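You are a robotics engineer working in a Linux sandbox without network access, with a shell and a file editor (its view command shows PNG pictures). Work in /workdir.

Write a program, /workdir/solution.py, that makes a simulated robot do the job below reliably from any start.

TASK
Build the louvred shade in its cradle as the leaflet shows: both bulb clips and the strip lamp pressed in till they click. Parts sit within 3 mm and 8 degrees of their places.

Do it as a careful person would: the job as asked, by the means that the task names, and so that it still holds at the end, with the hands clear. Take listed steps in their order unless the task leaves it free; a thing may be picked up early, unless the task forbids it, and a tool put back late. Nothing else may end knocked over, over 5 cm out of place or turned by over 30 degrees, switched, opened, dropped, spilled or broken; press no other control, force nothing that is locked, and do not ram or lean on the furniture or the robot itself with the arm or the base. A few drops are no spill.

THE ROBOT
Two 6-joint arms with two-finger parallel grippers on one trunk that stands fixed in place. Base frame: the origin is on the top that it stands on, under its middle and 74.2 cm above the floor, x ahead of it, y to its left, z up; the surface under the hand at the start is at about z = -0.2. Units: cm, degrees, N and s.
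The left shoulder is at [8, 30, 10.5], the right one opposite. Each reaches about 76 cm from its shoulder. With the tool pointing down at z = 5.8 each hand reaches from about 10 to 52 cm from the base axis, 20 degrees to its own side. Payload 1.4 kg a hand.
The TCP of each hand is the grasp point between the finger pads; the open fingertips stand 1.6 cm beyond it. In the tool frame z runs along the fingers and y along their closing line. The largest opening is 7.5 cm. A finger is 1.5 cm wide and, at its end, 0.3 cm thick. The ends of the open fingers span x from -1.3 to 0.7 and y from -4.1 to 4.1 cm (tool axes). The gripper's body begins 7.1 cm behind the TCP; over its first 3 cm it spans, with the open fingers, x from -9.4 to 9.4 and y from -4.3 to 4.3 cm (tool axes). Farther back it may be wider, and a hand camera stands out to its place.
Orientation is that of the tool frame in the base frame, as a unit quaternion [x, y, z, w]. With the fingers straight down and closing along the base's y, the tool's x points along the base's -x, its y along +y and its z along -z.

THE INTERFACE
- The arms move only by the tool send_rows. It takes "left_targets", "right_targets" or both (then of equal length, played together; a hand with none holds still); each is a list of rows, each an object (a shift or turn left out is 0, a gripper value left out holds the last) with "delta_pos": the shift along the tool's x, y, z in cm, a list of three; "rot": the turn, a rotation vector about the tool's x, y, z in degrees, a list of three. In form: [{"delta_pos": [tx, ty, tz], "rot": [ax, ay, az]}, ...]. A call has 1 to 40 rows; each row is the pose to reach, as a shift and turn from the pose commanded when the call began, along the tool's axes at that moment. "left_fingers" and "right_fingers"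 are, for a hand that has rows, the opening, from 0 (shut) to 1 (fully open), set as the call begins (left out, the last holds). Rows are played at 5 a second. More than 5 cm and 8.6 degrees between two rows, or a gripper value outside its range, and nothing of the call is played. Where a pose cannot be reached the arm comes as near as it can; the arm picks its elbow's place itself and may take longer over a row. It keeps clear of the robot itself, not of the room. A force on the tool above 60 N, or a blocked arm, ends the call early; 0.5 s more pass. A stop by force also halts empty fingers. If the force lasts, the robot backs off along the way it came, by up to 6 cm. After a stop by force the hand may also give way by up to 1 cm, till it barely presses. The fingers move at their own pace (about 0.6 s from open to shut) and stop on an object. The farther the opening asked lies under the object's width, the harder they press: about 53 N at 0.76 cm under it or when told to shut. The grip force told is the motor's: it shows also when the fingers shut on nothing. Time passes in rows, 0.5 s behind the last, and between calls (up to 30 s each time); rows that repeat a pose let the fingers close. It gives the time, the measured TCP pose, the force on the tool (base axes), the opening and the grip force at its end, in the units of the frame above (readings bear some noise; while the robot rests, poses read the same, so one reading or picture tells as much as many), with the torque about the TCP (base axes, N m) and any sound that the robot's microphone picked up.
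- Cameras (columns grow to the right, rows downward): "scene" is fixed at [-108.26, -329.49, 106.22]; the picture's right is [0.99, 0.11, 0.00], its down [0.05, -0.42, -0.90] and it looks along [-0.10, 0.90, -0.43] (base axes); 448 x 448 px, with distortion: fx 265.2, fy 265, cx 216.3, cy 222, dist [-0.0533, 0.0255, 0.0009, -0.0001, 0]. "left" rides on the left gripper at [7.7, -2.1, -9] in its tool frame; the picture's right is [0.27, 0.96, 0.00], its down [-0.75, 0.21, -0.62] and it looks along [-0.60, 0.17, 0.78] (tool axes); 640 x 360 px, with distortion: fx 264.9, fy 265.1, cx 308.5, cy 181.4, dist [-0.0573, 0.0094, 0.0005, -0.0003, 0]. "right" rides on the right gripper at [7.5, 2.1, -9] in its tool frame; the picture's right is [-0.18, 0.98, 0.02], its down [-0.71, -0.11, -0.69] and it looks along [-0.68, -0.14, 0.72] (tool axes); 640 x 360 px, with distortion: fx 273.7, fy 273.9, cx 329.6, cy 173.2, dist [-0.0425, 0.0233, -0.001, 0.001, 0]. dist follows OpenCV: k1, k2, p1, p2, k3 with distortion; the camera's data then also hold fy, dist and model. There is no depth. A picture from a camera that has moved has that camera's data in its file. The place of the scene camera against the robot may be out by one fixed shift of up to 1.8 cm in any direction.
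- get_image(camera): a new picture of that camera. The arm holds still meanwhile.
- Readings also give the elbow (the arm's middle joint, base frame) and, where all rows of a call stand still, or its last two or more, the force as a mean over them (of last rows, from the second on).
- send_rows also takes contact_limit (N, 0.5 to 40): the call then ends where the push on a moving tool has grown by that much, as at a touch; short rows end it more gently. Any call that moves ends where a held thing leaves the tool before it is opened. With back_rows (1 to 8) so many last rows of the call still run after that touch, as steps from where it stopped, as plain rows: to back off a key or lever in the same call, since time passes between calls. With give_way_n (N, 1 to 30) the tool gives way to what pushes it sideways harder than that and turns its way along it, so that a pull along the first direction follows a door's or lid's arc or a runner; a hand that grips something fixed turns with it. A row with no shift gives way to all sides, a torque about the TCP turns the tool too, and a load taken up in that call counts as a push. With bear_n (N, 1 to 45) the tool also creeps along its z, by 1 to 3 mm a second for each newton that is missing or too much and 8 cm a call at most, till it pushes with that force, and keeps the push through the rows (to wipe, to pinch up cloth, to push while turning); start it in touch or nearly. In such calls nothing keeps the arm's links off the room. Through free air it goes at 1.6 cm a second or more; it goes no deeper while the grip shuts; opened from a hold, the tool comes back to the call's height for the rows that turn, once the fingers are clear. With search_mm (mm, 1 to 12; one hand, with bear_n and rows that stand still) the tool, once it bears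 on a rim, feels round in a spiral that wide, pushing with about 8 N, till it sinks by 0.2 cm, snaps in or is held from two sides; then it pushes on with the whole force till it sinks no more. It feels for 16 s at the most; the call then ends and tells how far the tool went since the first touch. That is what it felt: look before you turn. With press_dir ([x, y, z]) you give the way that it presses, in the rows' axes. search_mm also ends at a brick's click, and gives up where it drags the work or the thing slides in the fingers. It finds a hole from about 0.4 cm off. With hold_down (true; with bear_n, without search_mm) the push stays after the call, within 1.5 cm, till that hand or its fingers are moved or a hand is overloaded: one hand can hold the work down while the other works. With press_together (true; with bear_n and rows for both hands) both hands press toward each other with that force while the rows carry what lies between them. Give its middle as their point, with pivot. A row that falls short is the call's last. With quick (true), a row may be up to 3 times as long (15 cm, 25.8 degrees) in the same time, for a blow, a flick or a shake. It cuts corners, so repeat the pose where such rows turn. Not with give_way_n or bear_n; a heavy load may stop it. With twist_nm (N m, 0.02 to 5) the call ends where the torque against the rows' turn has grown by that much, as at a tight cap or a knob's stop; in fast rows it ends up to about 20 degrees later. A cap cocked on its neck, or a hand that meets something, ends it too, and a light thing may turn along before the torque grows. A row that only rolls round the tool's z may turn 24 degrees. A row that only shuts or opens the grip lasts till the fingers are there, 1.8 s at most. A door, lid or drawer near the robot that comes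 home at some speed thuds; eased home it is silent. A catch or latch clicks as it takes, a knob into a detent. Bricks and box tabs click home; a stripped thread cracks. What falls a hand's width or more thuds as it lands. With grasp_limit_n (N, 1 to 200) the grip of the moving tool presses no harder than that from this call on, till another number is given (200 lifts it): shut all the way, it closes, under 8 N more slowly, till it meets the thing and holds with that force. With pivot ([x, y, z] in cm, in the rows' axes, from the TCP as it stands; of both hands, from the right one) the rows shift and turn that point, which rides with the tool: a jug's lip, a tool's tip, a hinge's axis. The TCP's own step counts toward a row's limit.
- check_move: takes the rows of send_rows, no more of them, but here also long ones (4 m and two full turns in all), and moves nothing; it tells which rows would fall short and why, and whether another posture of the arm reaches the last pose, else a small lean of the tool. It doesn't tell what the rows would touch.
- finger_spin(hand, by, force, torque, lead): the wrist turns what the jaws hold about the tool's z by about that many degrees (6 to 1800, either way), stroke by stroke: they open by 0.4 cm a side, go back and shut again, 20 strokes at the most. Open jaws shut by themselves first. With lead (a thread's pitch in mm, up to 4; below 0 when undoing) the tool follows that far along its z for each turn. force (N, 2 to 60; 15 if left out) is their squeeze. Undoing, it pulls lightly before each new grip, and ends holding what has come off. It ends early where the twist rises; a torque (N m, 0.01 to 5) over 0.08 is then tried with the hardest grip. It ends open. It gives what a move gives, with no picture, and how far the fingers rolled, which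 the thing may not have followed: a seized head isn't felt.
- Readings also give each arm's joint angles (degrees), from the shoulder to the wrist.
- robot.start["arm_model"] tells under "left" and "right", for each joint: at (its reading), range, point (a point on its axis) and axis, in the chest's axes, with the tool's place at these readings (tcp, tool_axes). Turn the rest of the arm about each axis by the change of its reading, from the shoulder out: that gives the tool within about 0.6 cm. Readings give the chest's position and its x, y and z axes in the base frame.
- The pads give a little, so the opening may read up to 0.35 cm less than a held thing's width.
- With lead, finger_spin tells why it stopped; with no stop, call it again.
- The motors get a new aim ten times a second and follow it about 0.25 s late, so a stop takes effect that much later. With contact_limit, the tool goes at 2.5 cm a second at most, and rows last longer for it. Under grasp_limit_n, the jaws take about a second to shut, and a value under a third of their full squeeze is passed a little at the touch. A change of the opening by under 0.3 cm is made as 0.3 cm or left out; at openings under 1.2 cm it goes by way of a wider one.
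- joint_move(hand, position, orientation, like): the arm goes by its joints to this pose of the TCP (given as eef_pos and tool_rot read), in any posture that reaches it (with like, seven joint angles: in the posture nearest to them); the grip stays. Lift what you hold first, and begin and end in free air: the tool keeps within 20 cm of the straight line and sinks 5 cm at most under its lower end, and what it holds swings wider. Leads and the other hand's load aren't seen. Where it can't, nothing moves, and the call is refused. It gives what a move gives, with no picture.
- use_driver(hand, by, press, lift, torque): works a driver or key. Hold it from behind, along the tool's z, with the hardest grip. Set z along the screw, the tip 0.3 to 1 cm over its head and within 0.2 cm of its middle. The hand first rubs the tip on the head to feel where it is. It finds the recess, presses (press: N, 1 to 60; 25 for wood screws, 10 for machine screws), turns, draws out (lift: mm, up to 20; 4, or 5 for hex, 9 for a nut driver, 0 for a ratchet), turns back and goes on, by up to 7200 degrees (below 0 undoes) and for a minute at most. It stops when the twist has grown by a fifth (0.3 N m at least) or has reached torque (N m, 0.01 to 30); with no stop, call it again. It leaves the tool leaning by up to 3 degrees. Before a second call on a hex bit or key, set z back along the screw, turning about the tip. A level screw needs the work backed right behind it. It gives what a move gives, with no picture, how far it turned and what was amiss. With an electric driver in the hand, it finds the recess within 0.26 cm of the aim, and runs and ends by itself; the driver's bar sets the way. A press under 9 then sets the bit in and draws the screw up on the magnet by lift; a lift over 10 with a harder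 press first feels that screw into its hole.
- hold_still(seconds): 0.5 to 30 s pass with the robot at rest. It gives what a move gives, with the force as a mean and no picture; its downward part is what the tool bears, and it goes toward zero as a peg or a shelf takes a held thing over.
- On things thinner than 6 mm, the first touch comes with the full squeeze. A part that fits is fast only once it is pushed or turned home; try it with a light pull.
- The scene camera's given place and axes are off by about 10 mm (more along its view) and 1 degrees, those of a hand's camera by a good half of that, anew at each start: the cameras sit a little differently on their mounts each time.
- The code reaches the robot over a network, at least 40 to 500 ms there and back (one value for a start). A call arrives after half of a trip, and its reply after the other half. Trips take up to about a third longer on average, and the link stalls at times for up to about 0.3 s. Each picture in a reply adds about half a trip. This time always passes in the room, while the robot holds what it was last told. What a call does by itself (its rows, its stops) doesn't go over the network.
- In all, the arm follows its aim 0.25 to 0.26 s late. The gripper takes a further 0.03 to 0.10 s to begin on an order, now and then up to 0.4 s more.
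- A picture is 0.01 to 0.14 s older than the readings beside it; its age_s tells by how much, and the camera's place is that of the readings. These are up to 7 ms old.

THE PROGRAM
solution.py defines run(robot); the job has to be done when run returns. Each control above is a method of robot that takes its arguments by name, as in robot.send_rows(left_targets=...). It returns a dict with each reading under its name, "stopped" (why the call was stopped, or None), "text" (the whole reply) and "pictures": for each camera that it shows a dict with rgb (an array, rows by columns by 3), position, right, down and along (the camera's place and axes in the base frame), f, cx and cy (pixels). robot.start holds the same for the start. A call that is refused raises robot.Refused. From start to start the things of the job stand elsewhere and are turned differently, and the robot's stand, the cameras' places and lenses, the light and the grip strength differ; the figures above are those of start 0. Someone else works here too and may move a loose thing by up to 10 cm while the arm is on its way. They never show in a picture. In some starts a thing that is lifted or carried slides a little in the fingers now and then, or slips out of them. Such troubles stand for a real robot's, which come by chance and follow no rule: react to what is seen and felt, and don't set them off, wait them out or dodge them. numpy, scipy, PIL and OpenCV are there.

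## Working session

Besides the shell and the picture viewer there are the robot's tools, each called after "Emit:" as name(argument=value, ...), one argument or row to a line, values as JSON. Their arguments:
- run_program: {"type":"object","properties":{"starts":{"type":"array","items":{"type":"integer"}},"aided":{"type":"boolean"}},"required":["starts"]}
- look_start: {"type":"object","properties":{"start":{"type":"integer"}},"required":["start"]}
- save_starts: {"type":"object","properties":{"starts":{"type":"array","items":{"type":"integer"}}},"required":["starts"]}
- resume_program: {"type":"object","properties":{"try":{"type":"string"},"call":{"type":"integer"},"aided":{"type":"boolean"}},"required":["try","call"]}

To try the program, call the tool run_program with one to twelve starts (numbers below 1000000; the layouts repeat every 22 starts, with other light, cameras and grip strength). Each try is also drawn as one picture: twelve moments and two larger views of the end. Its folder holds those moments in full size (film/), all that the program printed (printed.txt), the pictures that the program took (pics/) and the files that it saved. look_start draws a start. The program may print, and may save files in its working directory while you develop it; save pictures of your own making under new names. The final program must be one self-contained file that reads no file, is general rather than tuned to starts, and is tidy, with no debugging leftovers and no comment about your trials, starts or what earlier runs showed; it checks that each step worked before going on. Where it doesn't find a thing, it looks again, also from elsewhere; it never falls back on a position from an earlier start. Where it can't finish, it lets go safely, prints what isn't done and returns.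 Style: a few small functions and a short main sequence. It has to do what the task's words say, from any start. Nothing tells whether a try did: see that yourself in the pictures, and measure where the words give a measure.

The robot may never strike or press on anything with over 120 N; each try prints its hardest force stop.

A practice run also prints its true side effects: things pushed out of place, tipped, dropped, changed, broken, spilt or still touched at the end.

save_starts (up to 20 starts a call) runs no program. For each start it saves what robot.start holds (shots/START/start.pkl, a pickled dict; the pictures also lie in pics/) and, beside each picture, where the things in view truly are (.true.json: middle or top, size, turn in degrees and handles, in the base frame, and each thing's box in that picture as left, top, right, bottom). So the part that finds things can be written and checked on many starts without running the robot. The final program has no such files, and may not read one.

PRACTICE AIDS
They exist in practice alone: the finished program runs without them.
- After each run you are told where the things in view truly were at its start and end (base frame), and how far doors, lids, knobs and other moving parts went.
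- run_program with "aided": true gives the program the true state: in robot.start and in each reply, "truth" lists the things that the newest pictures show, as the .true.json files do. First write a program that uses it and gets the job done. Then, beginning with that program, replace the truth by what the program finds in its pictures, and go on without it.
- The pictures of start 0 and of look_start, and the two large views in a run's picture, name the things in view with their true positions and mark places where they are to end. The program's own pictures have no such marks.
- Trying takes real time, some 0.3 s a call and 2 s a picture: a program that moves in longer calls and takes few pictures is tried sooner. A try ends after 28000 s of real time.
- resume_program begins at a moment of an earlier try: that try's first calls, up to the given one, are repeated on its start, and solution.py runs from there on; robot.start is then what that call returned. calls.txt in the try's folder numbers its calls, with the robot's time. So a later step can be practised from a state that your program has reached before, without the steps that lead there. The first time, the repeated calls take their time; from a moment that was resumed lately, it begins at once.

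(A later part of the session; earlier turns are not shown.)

Emit:
run_program(
  starts=[122,113],
  aided=true,
)

```text
start 122: the program ran to its end; ended at 1118 s after 477 calls; force stops 0; side effects: none; picture: runs/031_start122/film.png
truly, at the start (base frame, cm): 
truly, at the end (base frame, cm): 
cheek: dropped on purpose
cheek: it is not where it was
cheek: dropped on purpose
cheek: there is no way to move it
cheek: there is no way to move it
cheek: there is no way to move it
cheek: there is no way to move it
louvre: dropped on purpose
louvre: the fingers missed it
louvre: the fingers missed it
louvre: the fingers missed it
louvre: the fingers missed it
louvre: it has slipped out
Stopped, because 'enough'.
Not fitted: reflector, clip, clip, lamp, cheek, louvre, louvre, louvre, louvre, louvre, louvre

start 113: the program ran to its end; ended at 1504 s after 707 calls; force stops 0; side effects: tr louvre5 was dropped, not set down; picture: runs/031_start113/film.png
truly, at the start (base frame, cm): slotted trough middle [25.4, 30.0, 2.7], turned 93.0 degrees; reflector strip middle [21.1, -5.8, 0.6], turned -98.0 degrees; brass louvre middle [33.3, -29.9, 1.7], turned 2.0 degrees; brass louvre middle [36.3, -29.7, 1.7], turned 2.0 degrees; brass louvre middle [39.1, -29.6, 1.7], turned 2.0 degrees; brass louvre middle [42.2, -29.5, 1.7], turned 2.0 degrees; brass louvre middle [45.0, -29.4, 1.7], turned 2.0 degrees; walnut end cheek middle [27.2, -30.1, 3.6], turned 2.0 degrees; walnut end cheek middle [48.1, -29.3, 3.6], turned 2.0 degrees; bulb clip middle [36.2, -39.5, 0.8], turned 60.0 degrees; strip lamp middle [44.6, -2.4, 2.1], turned -88.0 degrees; dimmer packet middle [23.6, -42.1, 1.3], turned -20.0 degrees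; leaflet middle [59.1, -1.8, 13.1], turned -87.0 degrees; white spares box inner wall middle [36.5, -62.1, 0.0], turned to 0.0 degrees (shut 90.0, open 0.0); white spares box wall top middle [36.2, -64.7, 0.0], turned to 0.0 degrees (shut 90.0, open 0.0); white spares box front wall middle [35.8, -67.4, 0.0], turned to -0.0 degrees (shut 90.0, open 0.0)
truly, at the end (base frame, cm): slotted trough middle [33.3, -5.9, 3.9], turned 92.0 degrees; reflector strip middle [21.1, -5.8, 0.6], turned -98.0 degrees; brass louvre middle [33.4, -10.7, 6.4], turned 92.0 degrees; brass louvre middle [33.3, -7.5, 6.4], turned -88.0 degrees; brass louvre middle [33.6, -13.9, 6.4], turned -88.0 degrees; brass louvre middle [39.2, -29.6, 1.7], turned 2.0 degrees; brass louvre middle [42.2, -29.5, 1.7], turned 2.0 degrees; brass louvre middle [47.8, -29.5, 1.6], turned 74.0 degrees; walnut end cheek middle [32.8, 7.1, 4.8], turned -88.0 degrees; walnut end cheek middle [33.7, -19.0, 4.8], turned -88.0 degrees; bulb clip middle [36.2, -39.5, 0.8], turned 60.0 degrees; bulb clip middle [24.1, -21.6, 0.8], turned -47.0 degrees; strip lamp middle [44.6, -2.4, 2.1], turned -88.0 degrees; dimmer packet middle [23.6, -42.1, 1.3], turned -20.0 degrees; white spares box inner wall middle [36.5, -62.1, 0.0], turned to 0.0 degrees (shut 90.0, open 0.0); white spares box wall top middle [36.2, -64.7, 0.0], turned to 0.0 degrees (shut 90.0, open 0.0)
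truly, parts that move: white spares box inner wall turns from 90 (shut) to 0 (open) degrees: 0 at the start, 0 to 0 on the way, 0 at the end; white spares box wall top turns from 90 (shut) to 0 (open) degrees: 0 at the start, 0 to 0 on the way, 0 at the end; white spares box front wall turns from 90 (shut) to 0 (open) degrees: -0 at the start, -0 to -0 on the way, -0 at the end; white spares box right side turns from 90 (shut) to 0 (open) degrees: 0 at the start, 0 to 0 on the way, 0 at the end; white spares box right front ear turns from 90 (shut) to 0 (open) degrees: -0 at the start, -0 to -0 on the way, -0 at the end; white spares box left front ear turns from 90 (shut) to 0 (open) degrees: -0 at the start, -0 to -0 on the way, -0 at the end; white spares box right back ear turns from 90 (shut) to 0 (open) degrees: 0 at the start, 0 to 0 on the way, 0 at the end; white spares box left side turns from 90 (shut) to 0 (open) degrees: 0 at the start, 0 to 0 on the way, 0 at the end
cheek: dropped on purpose
cheek: dropped on purpose
cheek: the fingers missed it
louvre: dropped on purpose
louvre: the fingers missed it
louvre: the fingers missed it
louvre: dropped on purpose
louvre: there is no way to move it
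louvre: the fingers missed it
louvre: dropped on purpose
louvre: dropped on purpose
louvre: the fingers missed it
louvre: the fingers missed it
louvre: the fingers missed it
louvre: the fingers missed it
louvre: it has slipped out
Stopped, because 'enough'.
Not fitted: reflector, clip, clip, lamp, louvre, louvre, louvre
```

```bash
cd /workdir && for r in runs/031*; do echo == $r; grep -E "DROP|lies|TROUBLE|GIVEN|over|check|Error" $r/log.txt | grep -v "on purpose" | cut -c1-150 | head -50; done
```

```text
== runs/031_start113
94 check trough 2 [0.40 0.23] [0.11 0.01 0.10] T[33.2, -5.7, 3.9] 92.0 0
104 DROP cheek 0 0.97 [47.00 -29.65 10.20]
104   lies [([48.1, -29.3, 3.6], 2.0, 0)]
147 check cheek 2 [0.61 0.43] [-0.09 0.04 0.02] T(-0.07 0.10 0.07 y0 t0)
157 DROP cheek 0 0.23 [30.64 -25.40 15.00]
157   lies [([32.4, -29.1, 3.6], 3.0, 90), ([33.6, -18.9, 4.8], -88.0, 0)]
185 over [38.39 -5.51 107.66 45.2 -34.0 48.9] [-43.88 -19.92 116.45 43.1 22.2 -56.5] 49.72 1.65 -1.56
197 TROUBLE the fingers missed it
199 over [37.43 -11.69 115.26 34.1 -15.4 73.9] [-31.14 11.79 85.46 67.8 44.4 -11.7] 62.16 1.69 -1.56
228 check cheek 2 [0.47 0.33] [-0.03 0.05 0.12] T(-0.02 -0.03 0.03 y0 t0)
238 check cheek 4 [0.69 0.48] [-0.01 0.03 0.02] T(-0.02 -0.02 0.03 y0 t0)
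246 DROP louvre 0 0.70 [35.23 -30.16 4.84]
246   lies [([30.1, -29.9, 1.7], 2.0, 3), ([33.1, -29.9, 1.7], 2.0, 0), ([36.1, -29.6, 1.7], 2.0, 5), ([39.1, -29.6, 1.7], 2.0, 3), ([42.2, -29.5, 1.7
271 TROUBLE the fingers missed it
296 TROUBLE the fingers missed it
356 check louvre 2 [0.64 0.44] [-0.01 -0.01 0.03] T(-0.04 0.00 0.00 y0 t0)
366 DROP louvre 0 0.28 [31.00 -27.19 13.06]
366   lies [([33.5, -23.5, 0.0], -84.0, 90), ([33.1, -30.3, 1.7], 2.0, 7), ([39.2, -29.6, 1.7], 2.0, 4), ([42.2, -29.5, 1.7], 2.0, 3)]
384 TROUBLE there is no way to move it
429 over [-35.85 -4.11 105.88 46.9 35.6 -47.0] [56.08 -26.33 126.56 27.7 4.3 66.0] 22.98 -2.57 0.20
441 TROUBLE the fingers missed it
443 over [-34.45 -11.64 114.72 34.2 18.7 -72.8] [34.73 -4.63 108.65 34.8 -34.7 30.6] 23.44 -2.62 0.20
478 check louvre 2 [0.51 0.26] [-0.06 0.05 -0.01] T(-0.02 -0.04 0.00 y0 t0)
489 DROP louvre 0 0.37 [34.33 -25.32 14.96]
489   lies [([34.6, -26.4, 1.6], -88.0, 91), ([33.5, -13.8, 6.4], -88.0, 0), ([39.2, -29.6, 1.7], 2.0, 5), ([42.2, -29.5, 1.7], 2.0, 3), ([45.0, -29.4
537 over [-79.43 -21.09 119.86 36.3 -13.4 74.9] [39.43 3.52 94.27 62.3 -40.0 20.9] 17.19 -2.37 -0.07
568 check louvre 2 [0.44 0.31] [0.04 0.11 0.07] T(0.00 0.05 -0.02 y0 t0)
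577 check louvre 4 [0.54 0.38] [0.02 0.02 0.03] T(0.01 0.05 -0.02 y0 t0)
587 DROP louvre 0 0.11 [44.46 -29.90 10.80]
587   lies [([39.2, -29.6, 1.7], 2.0, 5), ([42.2, -29.5, 1.7], 2.0, 3), ([47.8, -29.5, 1.6], 74.0, 90)]
612 TROUBLE the fingers missed it
639 TROUBLE the fingers missed it
680 TROUBLE the fingers missed it
705 TROUBLE the fingers missed it
706 TROUBLE it has slipped out
706 GIVEN UP
    if DEV['left'] < 0: raise KeyError('enough')
KeyError: 'enough'
    (self.hand_over if self.plate and stage == 1 else self.set_down)(self.plan.goal)
    if DEV['left'] < 0: raise KeyError('enough')
KeyError: 'enough'
== runs/031_start122
103 check trough 2 [0.46 0.32] [-0.06 0.04 0.08] T[38.7, 21.5, 2.8] 43.0 0
115 DROP cheek 0 0.09 [30.11 -30.61 12.47]
115   lies [([29.5, -31.8, 3.8], -3.0, 0)]
135 TROUBLE it is not where it was
162 over [77.39 -22.62 121.83 36.8 11.9 -78.1] [-36.74 2.41 94.16 63.6 42.2 -19.2] 32.80 1.55 0.07
192 check cheek 2 [0.60 0.42] [-0.03 -0.01 0.04] T(6.88 -15.83 14.10 y-28 t45)
202 DROP cheek 0 0.95 [51.11 -32.14 9.86]
202   lies [([51.2, -32.8, 3.8], -3.0, 0)]
222 TROUBLE there is no way to move it
238 TROUBLE there is no way to move it
268 TROUBLE there is no way to move it
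282 TROUBLE there is no way to move it
282 GIVEN UP
292 DROP louvre 0 0.12 [42.77 -30.97 10.14]
292   lies [([32.7, -31.9, 1.9], -3.0, 6), ([35.7, -32.1, 1.9], -3.0, 3), ([38.8, -32.2, 1.9], -3.0, 3), ([41.8, -32.4, 1.9], -3.0, 3), ([45.0, -32.5,
348 TROUBLE the fingers missed it
375 TROUBLE the fingers missed it
416 TROUBLE the fingers missed it
475 TROUBLE the fingers missed it
476 TROUBLE it has slipped out
476 GIVEN UP
    if DEV['left'] < 0: raise KeyError('enough')
KeyError: 'enough'
    (self.hand_over if self.plate and stage == 1 else self.set_down)(self.plan.goal)
    if DEV['left'] < 0: raise KeyError('enough')
KeyError: 'enough'
```

```bash
cd /workdir && dev/l 031_start113 183 206 "scan"; dev/l 031_start113 246 325 "scan|lies" ; dev/l 031_start113 429 452 "scan"; dev/l 031_start113 588 640 scan
```

```text
183   view cheek [.28 .59 .57]
183 in hand [.07 -.02 0 .1 .6 0]
183 plan 1 right 16.97 66.32 7.50 [22.00 -2.32 16.68 -35.2 -35.2 -84.9] cpu 114
185   view cheek [.72 .71 .67]
185 in hand =
185 over [38.39 -5.51 107.66 45.2 -34.0 48.9] [-43.88 -19.92 116.45 43.1 22.2 -56.5] 49.72 1.65 -1.56
187   view cheek [-.02 .41 .05] .17
187 seen [-.07 -.06 .18 .6 -.6 .3]
189   view cheek [.20 .39 .15] .09
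192 grip [-.15 .13 -.52 -.7 -.8 -.3] 0 .78
197 TROUBLE the fingers missed it
197 plan 1 right 18.72 79.97 7.50 [26.84 -2.01 16.68 -46.7 -27.0 -112.7] cpu 115
199   view cheek [.31 .65 .60]
199 in hand [-.02 -.05 .01 .2 0 -.2]
199 over [37.43 -11.69 115.26 34.1 -15.4 73.9] [-31.14 11.79 85.46 67.8 44.4 -11.7] 62.16 1.69 -1.56
201   view cheek [-.13 .51 -.05]
201 seen [-.12 -.13 .12 .3 -.2 .4]
203   view cheek [.50 .49 .03]
205 grip [.02 -.07 -.03 -.2 -.1 -.2] .71 .77
246 DROP louvre 0 .70 [35.23 -30.16 4.84]
246 TROUBLE dropped on purpose
264 find louvre .45 .38 [47.87 -43.22 -.02]
264 plan 2 right 55.95 101.83 4.84 [10.91 12.57 .10 69.3 69.3 -69.3] cpu 125
266   view louvre [.38 .34 .30] .28
266 seen [-.02 .12 0 0 0 0]
268   view louvre [.37 .33 .29] .27
271 grip [.01 -.15 -.27 .2 0 .2] 0 2.84
271 TROUBLE the fingers missed it
289 find louvre .46 .38 [47.84 -43.22 .15]
289 plan 2 right 56.63 101.35 4.84 [10.91 9.73 .10 -69.3 69.3 69.3] cpu 131
291   view louvre [.50 .46 .42]
291 seen [.05 -.10 0 0 0 -.1]
293   view louvre [.42 .38 .34] .35
296 grip [-.15 .11 -.30 -.1 -.1 -.3] 0 2.84
296 TROUBLE the fingers missed it
429   view louvre [.45 .56 .52]
429 in hand [.04 .01 .01 -.2 -.9 .3]
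429 over [-35.85 -4.11 105.88 46.9 35.6 -47.0] [56.08 -26.33 126.56 27.7 4.3 66.0] 22.98 -2.57 .20
431   view louvre [.06 .44 .42]
431 seen [.02 .14 .12 .5 -.4 .3]
433   view louvre [.08 .43 .32] .21
436 grip [-.50 -.33 -.36 .8 -.5 .3] 0 .20
441 TROUBLE the fingers missed it
441 plan 1 left 19.04 42.51 4.84 [27.49 .88 17.99 46.7 -27.0 112.7] cpu 154
443   view louvre [.46 .51 .41]
443 in hand [-.01 .02 -.01 0 -.1 0]
443 over [-34.45 -11.64 114.72 34.2 18.7 -72.8] [34.73 -4.63 108.65 34.8 -34.7 30.6] 23.44 -2.62 .20
445   view louvre [-.08 .50 .11]
445 seen [-.03 .20 .14 .9 -.4 .4]
447   view louvre [-.04 .50 .09]
449 grip [-.07 -.03 .17 -.1 -.2 0] .12 .20
605 find louvre .46 .38 [48.15 -43.25 -.08]
605 plan 2 right 56.71 103.78 4.84 [10.91 9.73 .10 -69.3 69.3 69.3] cpu 205
607   view louvre [.51 .48 .44]
607 seen [.03 -.06 0 0 0 0]
609   view louvre [.45 .41 .37]
612 grip [-.15 -.18 -.34 .4 .5 0] 0 2.84
612 TROUBLE the fingers missed it
632 find louvre .49 .38 [48.26 -43.29 .11]
632 plan 2 right 61.56 119.14 4.84 [10.91 12.57 .10 69.3 69.3 -69.3] cpu 211
634   view louvre [.38 .34 .30] .28
634 seen [.01 -.01 0 0 0 .1]
636   view louvre [.37 .33 .29] .27
639 grip [.01 .20 -.30 -.5 -.1 -.2] 0 2.84
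639 TROUBLE the fingers missed it
```

```bash
cd /workdir && ls && wc -l src/*.py && ls dev | head -80 && cat src/l_job.py
```

```text
bak
dev
pics
runs
shots
solution.py
src
start0
    81 src/a_geom.py
   128 src/b_shapes.py
   117 src/c_parts.py
    76 src/d_kin.py
    62 src/e_view.py
   277 src/f_world.py
   214 src/g_arm.py
    80 src/h_calib.py
   238 src/i_find.py
   110 src/j_move.py
    96 src/k_plan.py
   569 src/l_job.py
    13 src/m_main.py
  2061 total
base0.py
build.py
cal5.pkl
cams0.pkl
core.py
ctl.py
ctl2.py
ed.py
ev.py
fake.py
geo.py
l
lay.py
leaf.py
mask0.pkl
match0.pkl
mont.py
orth.py
ortho.py
p
par.pkl
par1.pkl
params.py
pfit.py
plan1.py
q
rec.py
s1.py
s2.py
s3.py
s4.py
s5.py
sfm1.py
sfm2.py
sfm3.py
show.py
state1.pkl
t1.py
t10.py
t11.py
t12.py
t13.py
t14.py
t15.py
t16.py
t17.py
t18.py
t19.py
t2.py
t20.py
t21.py
t22.py
t23.py
t24.py
t25.py
t26.py
t27.py
t28.py
t29.py
t3.py
t30.py
t31.py
t32.py
t33.py
t34.py
t35.py
t4.py
t5.py
t6.py
t7.py
t8.py
t9.py
tr.py
v.py
x1.py
x_drop.py
x_env.py
x_probe2.py
x_settle.py
# ---------------------------------------------------------------- the job

SURVEY = [(10, -5, 105, 72, 0, 0), (22, -5, 105, 58, 15, 35), (55, 0, 100, 72, 0, 55), (45, -10, 118, 55, -15, 0),
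          (35, 5, 95, 75, 20, -35), (75, 8, 88, 85, 38, -90), (55, 12, 84, 80, 30, -80), (35, 6, 90, 85, 38, -100),
          (30, -18, 116, 85, 38, -90), (60, -18, 122, 80, 45, -90), (0, -20, 118, 85, -38, 90),
          (30, -15, 113, 85, -45, 90), (48, 10, 86, 85, -38, 80), (27, 14, 82, 78, -30, 105), (3, 8, 88, 85, -38, 90)]
FIXED = np.full(6, 0.001)
# How a held part may have crept or slipped, with z along the line of sight. The pads keep it in their plane.
IN_HAND = np.array([[0.1, 0.015, 0.02, 0.12, 1.5, 0.7], [0.4, 0.015, 0.25, 0.12, 8, 0.7]])
SEATED = np.array([0.1, 0.1, 0.05, 0.5, 0.3, 0.4])
TOLERANCE = 0.25

# x, z: a part's place in what carries it. clear, entry, release: the heights above that place at which it
# is clear of everything, has to be lined up, and is let go. dip: how far below the entry it is tried.
# play: the shifts and the turn that the entry allows. clicks: whether it snaps in.
Seat = collections.namedtuple('Seat', 'kind x z clear entry release dip play clicks')
SEATS = [Seat(TROUGH, 0, 1.03, 5, 2.6, 0, 0.8, (0.3, 0.3, 1.5), False),
         Seat(REFLECTOR, 0, 0.3, 6.5, 1.22, 0.75, 0.65, (0.15, 0.15, 0.7), False),
         *[Seat(CLIP, x, 0.4, 6.5, 1.12, 0, 0.8, (0.13, 0.13, 3), True) for x in (-PIN_X, PIN_X)],
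         Seat(LAMP, 0, 2.35, 5.8, 1.55, 0, 0.9, (0.25, 0.25, 1.2), True),
         *[Seat(CHEEK, x, 0.4, 6.3, 1.2, 0, 0.85, (0.08, 0.15, 1), False) for x in (-CHEEK_X, CHEEK_X)],
         *[Seat(LOUVRE, x, 3.9, 4, 1.2, 0, 0.85, (0.065, 0.15, 0.9), False) for x in LOUVRE_XS]]
# Moves that end in the seat: their cost in all, and the kind of goal and the plan of the first.
Way = collections.namedtuple('Way', 'cost stage plan')


def grid(xs, ys, step):
    return box(np.arange(*xs, step), np.arange(*ys, step), [0])


def other_than(goals, T, distance):
    """Those of the goals that lie farther than the distance from the pose T, where 1 cm counts as 4 degrees."""
    return [(cost, G) for cost, G in goals if np.linalg.norm((G - T) * [41, 41, 41, 4]) > distance]


def alike(things, *kinds):
    return [thing for thing in things if thing.kind in kinds]


class Bench:
    """The robot at its bench: what it knows, and how it finds things."""

    def __init__(self, robot):
        self.robot, self.world = robot, World()
        self.arms = [Arm(robot, self.world, side) for side in SIDES]
        self.arms[1].other, self.arms[0].other = self.arms
        self.cradle, self.rack, self.packet = (self.world.add(kind) for kind in (CRADLE, FULL_RACK, PACKET))
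        self.parts = [self.world.add(seat.kind) for seat in SEATS]
        self.trough, self.packet.size = self.parts[0], 1
        self.area, self.spots, self.fitted = grid((12, 56), (-50, 70), 4), None, []

    def fix(self, kind, T):
        body = self.world.add(kind)
        body.size = 1
        self.world.put(body, None, T, FIXED)
        return body

    def look_round(self):
        """Takes pictures with each hand in postures that exercise all its joints."""
        views = [View(side, self.robot.start['pictures'][side], self.world.postures) for side in SIDES]
        for arm in self.arms:
            arm.settle()
            arm.follow([arm.rest])
        for arm in self.arms:
            for i, q in enumerate(SURVEY):
                arm.follow([arm.mirror(q)], gap=FULL_GAP if i < 2 else 3 if i < 4 else 0)
                views.append(arm.look())
            arm.follow([arm.rest])
            arm.model = views[-1]
        return views

    def survey(self):
        """Calibrates the arms and finds the cradle, the room's limits and the parts."""
        world, views = self.world, self.look_round()
        overlaps = calibrate(world, self.arms, views)
        easel = self.fix(EASEL, easel_pose(world, overlaps))
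        self.fix(FEET, np.eye(4))
        self.find_cradle(views)
        self.mark_out(easel, overlaps)
        self.face_cradle()
        views = scan(self.arms, self.area, views, 10)
        chart = self.chart(views, self.area, CRADLE)
        if not self.find(self.rack, views, chart):
            self.seek(self.rack)
        self.unpack_rack(views)
        for body in alike(self.parts, TROUGH, REFLECTOR, LAMP) + [self.packet]:
            self.find(body, views, chart)
        chart = self.chart(views, self.area, CLIP)
        for body in alike(self.parts, CLIP):
            if self.find(body, views, chart) < CERTAIN:
                with contextlib.suppress(Trouble):
                    self.seek(body)

    def chart(self, views, points, kind):
        border = kind.shape.radius / 2 + 3
        return Chart(self.world, views, points.min(0)[:2] - border, points.max(0)[:2] + border,
                     0.3 if kind.shape.radius > 8 else 0.17)

    def find(self, body, views, chart, least=FOUND, hints=(), tumbled=False):
        """Locates the body in the chart. Gives its likeness, or 0 if that is not above least."""
        world, spread = self.world, FLAT if body is self.rack else LOOSE
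        guesses = chart.search(body.shape, body.kind.rests, (0.94, 1, 1.06) if body.size else [world.scale])
        found = choose(world, body, views, [(T, 1) for T in hints] + guesses, spread, least, 7 + len(hints))
        if tumbled and not found:
            guesses = chart.search(body.shape, perches(body.kind), [world.scale])
            found = choose(world, body, views, guesses, TUMBLED, least)
        if found and body in self.parts and lies_flat(world, body):
            world.put(body, None, laid_flat(world, body, world.pose(body)), FLAT)
            world.fit(best_views(world, views, body, 7), [body])
        return found

    def find_cradle(self, views):
        """The cradle gives the kit's scale and the table's height."""
        world, heights = self.world, [shift(z=LEVEL * i) for i in range(-7, 4)]
        for _ in range(3):
            guesses = self.chart(views, self.area, CRADLE).search(CRADLE.shape, heights, (0.94, 0.98, 1.02, 1.06))
            world.x[0] = guesses[0][1]
            if choose(world, self.cradle, views, guesses, FLAT + [0, 0, 1, 0, 0, 0], FOUND):
                world.ground(self.cradle)
                return world.fit(views, [self.cradle])
            views += scan(self.arms, grid((20, 45), (-20, 36), 4), [], 6)
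        raise Trouble('the cradle is not to be seen')

    def mark_out(self, easel, overlaps):
        """Sets the bounds of the work, from the cradle and the leaflet behind it."""
        world, T = self.world, self.world.pose(self.cradle)
        T = T if T[:3, 1] @ world.pose(easel)[:3, 1] > 0 else T @ turn('z', 180)
        yaw = untwist(T if T[:3, 1] @ world.pose(easel)[:3, 1] > 0.99 else world.pose(easel))[5]
        world.put(easel, None, easel_pose(world, overlaps, [yaw], T[:3, 3]), FIXED)
        self.fix(WALL, T @ turn('z', 180) @ shift(x=54))
        area = apply(T, grid((-40, 41), (-30, 27), 4))
        reach = np.min([norm(area - arm.chain.base) for arm in self.arms], 0)
        outside = EASEL.shape.distances(apply(inv(world.pose(easel)), area)).min(1) > 0.5
        self.area, self.spots = area[(area[:, 0] > 6) & (reach < 56) & outside], apply(T, grid((-33, 22), (-21, 5), 3))
        log('cradle', untwist(T), world.scale, untwist(inv(T) @ world.pose(easel)))

    def face_cradle(self):
        """Turns the wrists in the arms' resting postures so that an idle camera sees the work from the side."""
        world = self.world
        points = apply(world.pose(self.cradle), box(range(-16, 17, 4), (-6, 0, 6), (2, 7, 12)))
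        for arm in self.arms:
            options = [arm.mirror([*PARK[:3], 70, 0, roll]) for roll in range(-100, 101, 10)]
            cameras = world.base(arm.side) @ np.array([arm.chain.tool(q) for q in options]) @ world.mount(arm.side)
            arm.rest = options[np.sum(sightings(arm.model, arm.model.edges.free, cameras, points) ** 0.2, 1).argmax()]

    def unpack_rack(self, views):
        """Takes the plates to stand in the rack's slots, unless they are clearly seen to stick out of them."""
        world = self.world
        self.rack.shape = RACK.shape
        for kind, xs in RACK_SLOTS.items():
            for part, x in zip(alike(self.parts, kind), xs):
                T = world.pose(self.rack) @ scaled(shift(x, 0, 0.41), world.scale)
                world.put(part, None, T, [0.1, 0.2, 0.05, 1, 3, 1], T)
        for part in alike(self.parts, *RACK_SLOTS):
            choose(world, part, views, [(world.pose(part) @ T, 1) for T in (np.eye(4), *slides(part))], LOOSE, CERTAIN)

    def make_room(self):
        """Moves aside the loose parts that the seated trough would hem in."""
        for part, seat in zip(self.parts, SEATS):
            fitting = Fitting(self, part, seat)
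            if part.kind in (REFLECTOR, CLIP, LAMP) and not fitting.lost and fitting.is_hemmed_in():
                fitting.persist(aside=True)

    def fit(self, kind):
        """Fits the parts of one kind, each in the seat that suits it best."""
        options = [[Fitting(self, part, seat) for part in alike(self.parts, kind)] for seat in alike(SEATS, kind)]
        efforts = [[fitting.effort() ** 2 for fitting in row] for row in options]
        for i, j in zip(*linear_sum_assignment(efforts)):
            options[i][j].run()

    def inspect(self):
        """Looks the shade over and refits any plate that later work has disturbed."""
        views = self.overview()
        for fitting in [fitting for fitting in self.fitted if fitting.error(views) > TOLERANCE]:
            if not fitting.is_seated():
                self.fitted.remove(fitting)
                if fitting.plate:
                    fitting.run()

    def withdraw(self):
        for arm in self.arms:
            with contextlib.suppress(Trouble, self.robot.Refused):
                park(arm)

    def report(self):
        done = [fitting.part for fitting in self.fitted]
        left = [part.kind.name for part in self.parts if part not in done]
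        print('Not fitted: ' + ', '.join(left) if left else 'The shade is built.')

    def overview(self):
        points = apply(self.world.pose(self.cradle), grid((-14, 15), (-4, 5), 4) + [0, 0, 4])
        return scan(self.arms, points, [], 4)

    def seek(self, part, radii=(11, 20), hints=()):
        """Looks for a part within the radii of where it was, then all over the bench. hints are poses to try first."""
        world, regions, views = self.world, [(self.area, FOUND, False)], []
        last = None if part.home is None else world.pose(part)
        if last is not None:
            hints, middle = [T @ S for T in (last, *hints) for S in (np.eye(4), *slides(part))], world.middle(part)
            regions[:0] = [(middle * [1, 1, 0] + grid((-r, r + 1), (-r, r + 1), r / 3), CERTAIN, r < 15) for r in radii]
        part.parent = part.home = None
        for points, least, tumbled in regions:
            views = scan(self.arms, points, views, 8 if least > FOUND else 20)
            if views and self.find(part, views, self.chart(views, points, part.kind), least, hints, tumbled):
                return
        if last is not None:
            world.put(part, None, last, LOOSE)
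        raise Trouble(f'the {part.kind.name} is not to be seen')


class Fitting:
    """Brings one part to its seat, whatever state it is in."""

    def __init__(self, bench, part, seat):
        self.bench, self.world, self.arms, self.part, self.seat = bench, bench.world, bench.arms, part, seat
        self.base = bench.cradle if part is bench.trough else bench.trough
        self.twin, self.plan, self.lost, self.balked = np.eye(4), None, part.home is None, False
        self.random, self.searches, self.slack, self.plate = np.random.default_rng(0), 0, 0, part.kind in RACK_SLOTS
        self.sources, self.stops = [], []    # where the part has been taken up, and where passed on

    @property
    def arm(self):
        return self.plan.arm

    def place(self, height=0., offset=np.zeros(6)):
        """The part's pose at a height above its seat."""
        at = shift(self.seat.x, 0, self.seat.z + height)
        return self.world.pose(self.base) @ scaled(at, self.world.scale) @ twist(offset) @ self.twin

    def miss(self):
        """The part's shift and turn from its seat, along the trough's axes."""
        return untwist(self.twin @ inv(self.place()) @ self.world.pose(self.part) @ inv(self.twin))

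    def offset(self):
        """The shift of the part's middle from its seat, whichever way round it is."""
        return apply(inv(self.place()), self.world.middle(self.part)) - self.part.shape.middle * self.world.scale

    def tool_for(self, T):
        return T @ inv(self.world.pose(self.part)) @ self.arm.tool

    def run(self):
        """Fits the part. If that fails, it is set down."""
        try:
            if not self.persist():
                raise Trouble(f'the {self.part.kind.name} would not go in')
            self.bench.fitted.append(self)
        finally:
            if self.part.parent in SIDES:
                self.persist(aside=True)

    def persist(self, aside=False):
        """Tries again and again to fit the part, or only to move it aside. Tells whether it worked."""
        for arm in self.arms:
            arm.snags.clear()
        for _ in range(14):
            try:
                if self.advance(aside) or aside:
                    return True
            except (Trouble, self.bench.robot.Refused) as trouble:
                print(f'{self.part.kind.name}: {trouble}')
                log_trouble(trouble)
                self.recover()
        return False

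    def recover(self):
        """Notes where it went wrong, and gets a hand that has lost or missed the part clear of it."""
        for arm in self.arms:
            arm.snags.append(arm.tool)
        if self.part.parent in SIDES and not self.holds():
            self.let_go(None)
            self.lost = True
< truncated lines 374-384 >
...urn True
        if self.part.parent not in SIDES:
            self.decide(aside)
            self.grasp()
            self.lift()
        stage = self.decide(aside or self.balked, self.plan)
        if stage:
            self.stops.append(self.plan.goal)
            (self.hand_over if self.plate and stage == 1 else self.set_down)(self.plan.goal)
            return False
        self.insert()
        self.let_go(self.base)
        if not self.is_seated():
            raise Trouble('it is not in its seat')
        return True

    def search(self, hints):
        """Looks for the part. Every third search goes all over the bench, lest a look-alike nearby hold the work up."""
        self.searches += 1
        self.bench.seek(self.part, (11, 20) if self.searches % 3 else (), hints + self.sources[-1:])
        self.lost = self.balked = False

    def goals(self, stage):
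        """Where the part may go, as (cost, pose).

        Stage 0: into its seat. 1: upright on the table, or for a plate into the other hand. 2: any way up on the table.
        """
        kind = self.part.kind
        if stage == 0:
            home = self.place(self.seat.release) @ inv(self.twin)
            return [(40 * abs(twin[2, 1]), home @ twin) for twin in kind.twins]
        rests = [(0, rest) for rest in kind.rests[:1 if kind is LAMP else 3]]
        if kind is CLIP and stage == 1:
            rests = [(lean ** 2 / 30, lying(kind.shape, turn('y', lean))) for lean in (-25, -20, -10, 0, 10, 20, 25)]
        goals = (meeting_places(self.part) if self.plate and stage == 1
                 else resting_places(self.arms, self.part, self.bench.spots, rests))
        for T in self.stops:
            goals = other_than(goals, T, 15)
        return goals

    def effort(self):
        if self.lost:
            return 0
        plan = best_plan(self.arms, self.part, self.world.pose(self.part), self.goals(0), self.seat.clear, self.slack)
        return plan.cost if plan else 150 + norm(self.miss()[:3])

    def way_from(self, T, stages, held=None):
        """The shortest way that brings the part from the pose T to its seat; or None."""
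        for stage in range(stages):
            goals, rise, ways = self.goals(stage), 3 if stage else self.seat.clear, []
            for _ in range(8):
                plan = goals and best_plan(self.arms, self.part, T, goals, rise, self.slack, held)
                if not plan:
                    break
                if stage == 0:
                    return Way(plan.cost, 0, plan)
                rest = (self.way_over(plan, plan.goal) if self.plate and stage == 1
                        else self.way_from(laid_flat(self.world, self.part, plan.goal), stage))
                ways += [Way(plan.cost + rest.cost, stage, plan)] if rest else []
                if rest and rest.cost < 36 * (rest.stage + 1):
                    break
                goals = other_than(goals, plan.goal, 50)
            if ways:
                return min(ways, key=lambda way: way.cost)

    def way_over(self, giving, T):
        """The way to the seat for the other hand, when the part is held out in the pose T; or None."""
        with giving.arm.waiting(giving.arm.solve(T @ giving.grip.pose)[0], giving.grip.width):
            plan = best_plan([giving.arm.other], self.part, T, self.goals(0), self.seat.clear, self.slack)
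        return plan and Way(plan.cost, 0, plan)

    def way_aside(self, held=None):
        """A move to any free place; or None. If need be a clip is taken askew, and the shutting fingers turn it."""
        goals, middle = self.goals(2), self.world.middle(self.part)
        for skew in (0, -25, 25) if self.part.kind is CLIP and not held else (0,):
            T = pose(middle) @ turn('z', skew) @ pose(-middle) @ self.world.pose(self.part)
            plan = goals and best_plan(self.arms, self.part, T, goals, 3, self.slack, held)
            if plan:
                return Way(plan.cost, 2, plan)

    def is_hemmed_in(self):
        """Whether it is much easier to move the part aside now than to take it once the trough is seated."""
        world, T, start = self.world, self.world.pose(self.part), self.world.save()
        if apart(self.part.shape, (inv(world.pose(self.bench.cradle)) @ T)[None], CRADLE.shape, 6)[0] > 5:
            return False
        world.put(self.base, None, Fitting(self.bench, self.base, SEATS[0]).place(), FIXED)
        later = self.way_from(T, 3)
        world.restore(start)
        cost = later.plan.cost if later else np.inf
        now = cost > 45 and self.way_aside()
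        log('hemmed', self.part.kind.name, cost, now and now.cost)
        return now and now.cost < cost - 20

    def decide(self, aside, held=None):
        """Makes a plan, and gives the stage to which it leads."""
        way = not aside and self.way_from(self.world.pose(self.part), 3, held) or self.way_aside(held)
        self.lost = not (way or held)
        log('plan', way.stage, way.plan.arm.side, way.plan.cost, way.cost, way.plan.opening, untwist(way.plan.goal), f'cpu {_tm.process_time():.0f}') if way and (not held or way.stage) else 0
        return self.adopt(way)

    def adopt(self, way):
        if not way:
            self.slack = 0.35
            raise Trouble('there is no way to move it')
        _, stage, self.plan = way
        if stage == 0:
            self.twin = self.twin @ inv(self.place(self.seat.release)) @ self.plan.goal
        return stage

    def sight(self):
        """Looks where the part lies. Tells whether it may be there: it is seen, or hidden, or in a deep shadow."""
        world, part, view = self.world, self.part, self.arm.look()
        spread = FLAT if lies_flat(world, part) else LOOSE / 2
        return (is_hidden(world, view, part) or track(world, [view], part, (spread, 2 * spread))
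                or tint(world, [view], part)[1] < 0.45)

    def lose(self, how):
        self.lost = True
        raise Trouble(how)

    def grasp(self):
        """Looks at the part once more and grips it as planned. Fingertips that reach the table bear on it."""
        world, part, (_, arm, grip, take, opening, _) = self.world, self.part, self.plan
        park(arm.other)
        log_planned = world.pose(part) @ take
        travel(arm, arm.solve(approach(world.pose(part) @ take))[0], opening)
        if not self.sight():
            self.lose('it is not where it was')
        log('seen', untwist(inv(log_planned) @ world.pose(part) @ take))
        arm.glide(approach(world.pose(part) @ take, 2))
        self.sight()
        T = world.pose(part) @ take
        with contextlib.suppress(Trouble):
            push = 4 * (T[2, 3] + FINGER_TIP * T[2, 2] < 0.1)
            arm.glide(approach(T, 1.4), T, push=push, free=False)
            if norm(arm.tool[:3, 3] - T[:3, 3]) > 0.35:
                arm.glide(T, push=push, free=False)
            arm.grip(0)
        slip = untwist(inv(T) @ arm.tool)
        log('grip', slip, arm.gap, grip.width)
        world.put(part, arm.side, arm.tool @ inv(grip.pose @ twist(slip * [1, 0, 1, 0, 1, 0])), FIXED)
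        if not self.holds():
            raise Trouble('the fingers missed it')
        arm.expect_load(1)
        arm.clicks = 0

    def lift(self):
        arm, T = self.arm, self.arm.tool
        self.sources.append(self.world.pose(self.part))
        arm.glide(shift(z=3) @ T)
        log('load', arm.lag[-1])
        if arm.tool[2, 3] < T[2, 3] + 1:
            self.let_go(None)
            self.lose('it is stuck')
        self.watch()

    def watch(self, beside=()):
        """Looks how the part sits in the fingers and, with the other hand too, where the things beside it are."""
        log_before = inv(self.arm.tool) @ self.world.pose(self.part)
        if not self.holds():
            raise Trouble('it has slipped out')
        views = [self.arm.look(), *([self.arm.other.look()] if beside else [])]
        track(self.world, views, self.part, IN_HAND, self.arm.tool @ shift(z=0.7) @ turn('y', -33), beside)
        log('in hand', untwist(inv(self.arm.tool) @ self.world.pose(self.part) @ inv(log_before)), *([self.miss(), log_truth(self)] if beside else []))
        if beside and self.world.support(views, self.base) < 0.1:
            raise Trouble(f'the {self.base.kind.name} is not in its place')

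    def set_down(self, T):
        """Puts the part on the table in the pose T."""
        arm = self.arm
        travel(arm, arm.solve(self.tool_for(shift(z=2.5) @ T))[0])
        self.watch()
        arm.glide(self.tool_for(shift(z=0.8) @ T))
        arm.glide(self.tool_for(T), push=1, free=False)
        self.let_go(None)
        self.world.put(self.part, None, laid_flat(self.world, self.part, self.world.pose(self.part)), FLAT)
        self.lost = not self.sight() or self.balked

    def hand_over(self, T):
        """Holds the part out in the pose T for the other hand to take. The hand that ends up empty goes away."""
        giving, giver = self.plan, self.arm
        travel(giver, giver.solve(self.tool_for(T))[0])
        self.watch()
        T = self.world.pose(self.part)
        self.adopt(self.way_over(giving, T))
        log('over', giver.q, self.arm.solve(T @ self.plan.take)[0], self.plan.cost, giving.grip.pose[1, 3], self.plan.take[1, 3])
        try:
            with giver.waiting(giver.q, giver.gap):
                self.grasp()
        except Trouble:
            self.plan, self.lost = giving, False
            self.world.put(self.part, giver.side, T, FIXED)
            raise
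        finally:
            with self.arm.waiting(self.arm.q, self.arm.gap):
                self.arm.other.release(1.5)
                park(self.arm.other)

    def let_go(self, parent):
        self.world.put(self.part, parent, self.world.pose(self.part), SEATED)
        self.arm.release(0.55 if self.seat.release and parent else 1.1)

    def insert(self):
        """Brings the part over its seat and tries it there, and a little beside, until it goes home."""
        arm, seat, beside = self.arm, self.seat, list({self.base, self.bench.cradle})
        travel(arm, arm.solve(self.tool_for(self.place(seat.clear)))[0])
        if self.base is self.bench.trough:
            self.world.loosen(self.base, SEATED, self.world.pose(self.base))
        self.watch(beside)
        arm.glide(self.tool_for(self.place(seat.clear - 1)), self.tool_for(self.place(seat.entry + 0.6)))
        for attempt in range(10):
            arm.relax()
            self.watch(beside)
            offset = np.zeros(6)
            offset[[0, 1, 5]] = self.random.uniform(-1, 1, 3) * seat.play * np.minimum(attempt / 3, (3, 1.8, 1.8))
            if self.peck(offset) and self.lower(min(0.4 + 0.15 * attempt, 0.95)):
                return
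            arm.glide(self.tool_for(self.place(seat.entry + 0.6)))
        self.balked = not self.plate    # a plate would fall over if it were set down for a fresh grip
        raise Trouble('it does not go in')

    def peck(self, offset):
        """Lines the part up with the wrist alone, then dips it with the shoulder alone. Tells whether it went in."""
        arm, seat = self.arm, self.seat
        weight = 1 / np.array([*seat.play[:2], 0.05, 4, 4, seat.play[2]])
        for trial in range(12):
            motions, need = self.motions(self.place(seat.entry, offset) @ inv(self.twin))
            left = need - motions[:, 1] * need[2] / motions[2, 1]
            if norm((left * weight)[[0, 1, 5]]) < 0.35 + trial / 30:
                break
            step = np.zeros(6)
            step[3:] = np.linalg.lstsq(motions[:, [1, 3, 4, 5]] * weight[:, None], need * weight, rcond=None)[0][1:]
            matters = abs(step) * norm(motions.T * weight)
            arm.nudge(np.clip(step, -3, 3) * (matters > min(0.2, 0.9 * matters.max())))
        log('lined', trial, left, self.miss()[2])
        arm.nudge(np.eye(6)[1] * (need[2] - seat.dip) / motions[2, 1])
        log('peck', self.miss(), log_truth(self))
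        return self.miss()[2] < seat.entry * self.world.scale - seat.dip / 2

    def motions(self, goal):
        """How the joints move the part, and how it has to move to the goal: at the height at which it enters."""
        level = shift(z=self.world.scale * (RIM - self.seat.z - self.seat.entry) * self.plate)
        frame = inv(self.world.base(self.arm.side)) @ goal @ level
        motions = np.kron(np.eye(2), frame[:3, :3].T) @ self.arm.chain.screws(self.arm.q, frame[:3, 3])
        return motions, -untwist(inv(goal @ level) @ self.world.pose(self.part) @ inv(self.twin) @ level)

    def lower(self, leeway):
        """Lowers the part that has entered, and presses it if it has to click. Tells whether it is home."""
        arm, seat = self.arm, self.seat
        with contextlib.suppress(Trouble):
            T = self.place(seat.release, self.miss() * [0.5, 0.5, 0, 0, 0, 1])
            arm.glide(self.tool_for(T), push=0 if seat.release else 3, free=False)
            log('down', self.miss(), log_truth(self))
            for push in range(8, 50, 8):
                if seat.clicks and not arm.clicks:
                    arm.play([arm.aim_for(arm.solve(self.tool_for(self.place()))[0], np.zeros(6), push)] * 3)
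                    log('press', push, self.miss(), log_truth(self))
        return arm.clicks if seat.clicks else norm(self.miss()[1:3] - [0, seat.release]) < leeway

    def is_seated(self):
        """Looks whether the part is in its seat: from where the hands are, and if in doubt from several sides."""
        if self.seat.clicks or self.error([arm.look() for arm in self.arms]) < TOLERANCE / 2:
            return True
        error = self.error(self.bench.overview())
        self.lost = error > 1
        return error < TOLERANCE

    def error(self, views):
        """How far the part is seen from its place, beyond what its seat allows. It is taken to be where it is seen."""
        world, part, plate = self.world, self.part, self.plate
        world.put(part, self.base, self.place(), FIXED)
        start, results = world.save(), []
        for spread, blurs in ((SEATED + plate * np.array([0, 0.2, 0.15, 1, 3, 0]), FINE), (LOOSE + 0.5, COARSE)):
            world.restore(start)
            world.loosen(self.base, SEATED * (self.base is self.bench.trough), world.pose(self.base))
            world.loosen(part, spread, world.pose(part))
            world.fit(views, [part, self.base], blurs)
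            results.append((world.support(views, part) * 0.7 ** len(results), world.save()))
        support, state = max(results, key=lambda r: r[0])
        world.restore(state)
        off = self.offset()
        log('check', part.kind.name, len(views), np.array([r[0] for r in results]), self.twin[:3, :3] @ off, log_truth(self))
        error = norm(np.maximum(abs(off) - ([0.1, 0, 0] if plate else 0.15), 0)) if support > 0.15 else np.inf
        if error < TOLERANCE and part is not self.bench.trough:
            world.put(part, self.base, self.place(), FIXED)
        return error
```

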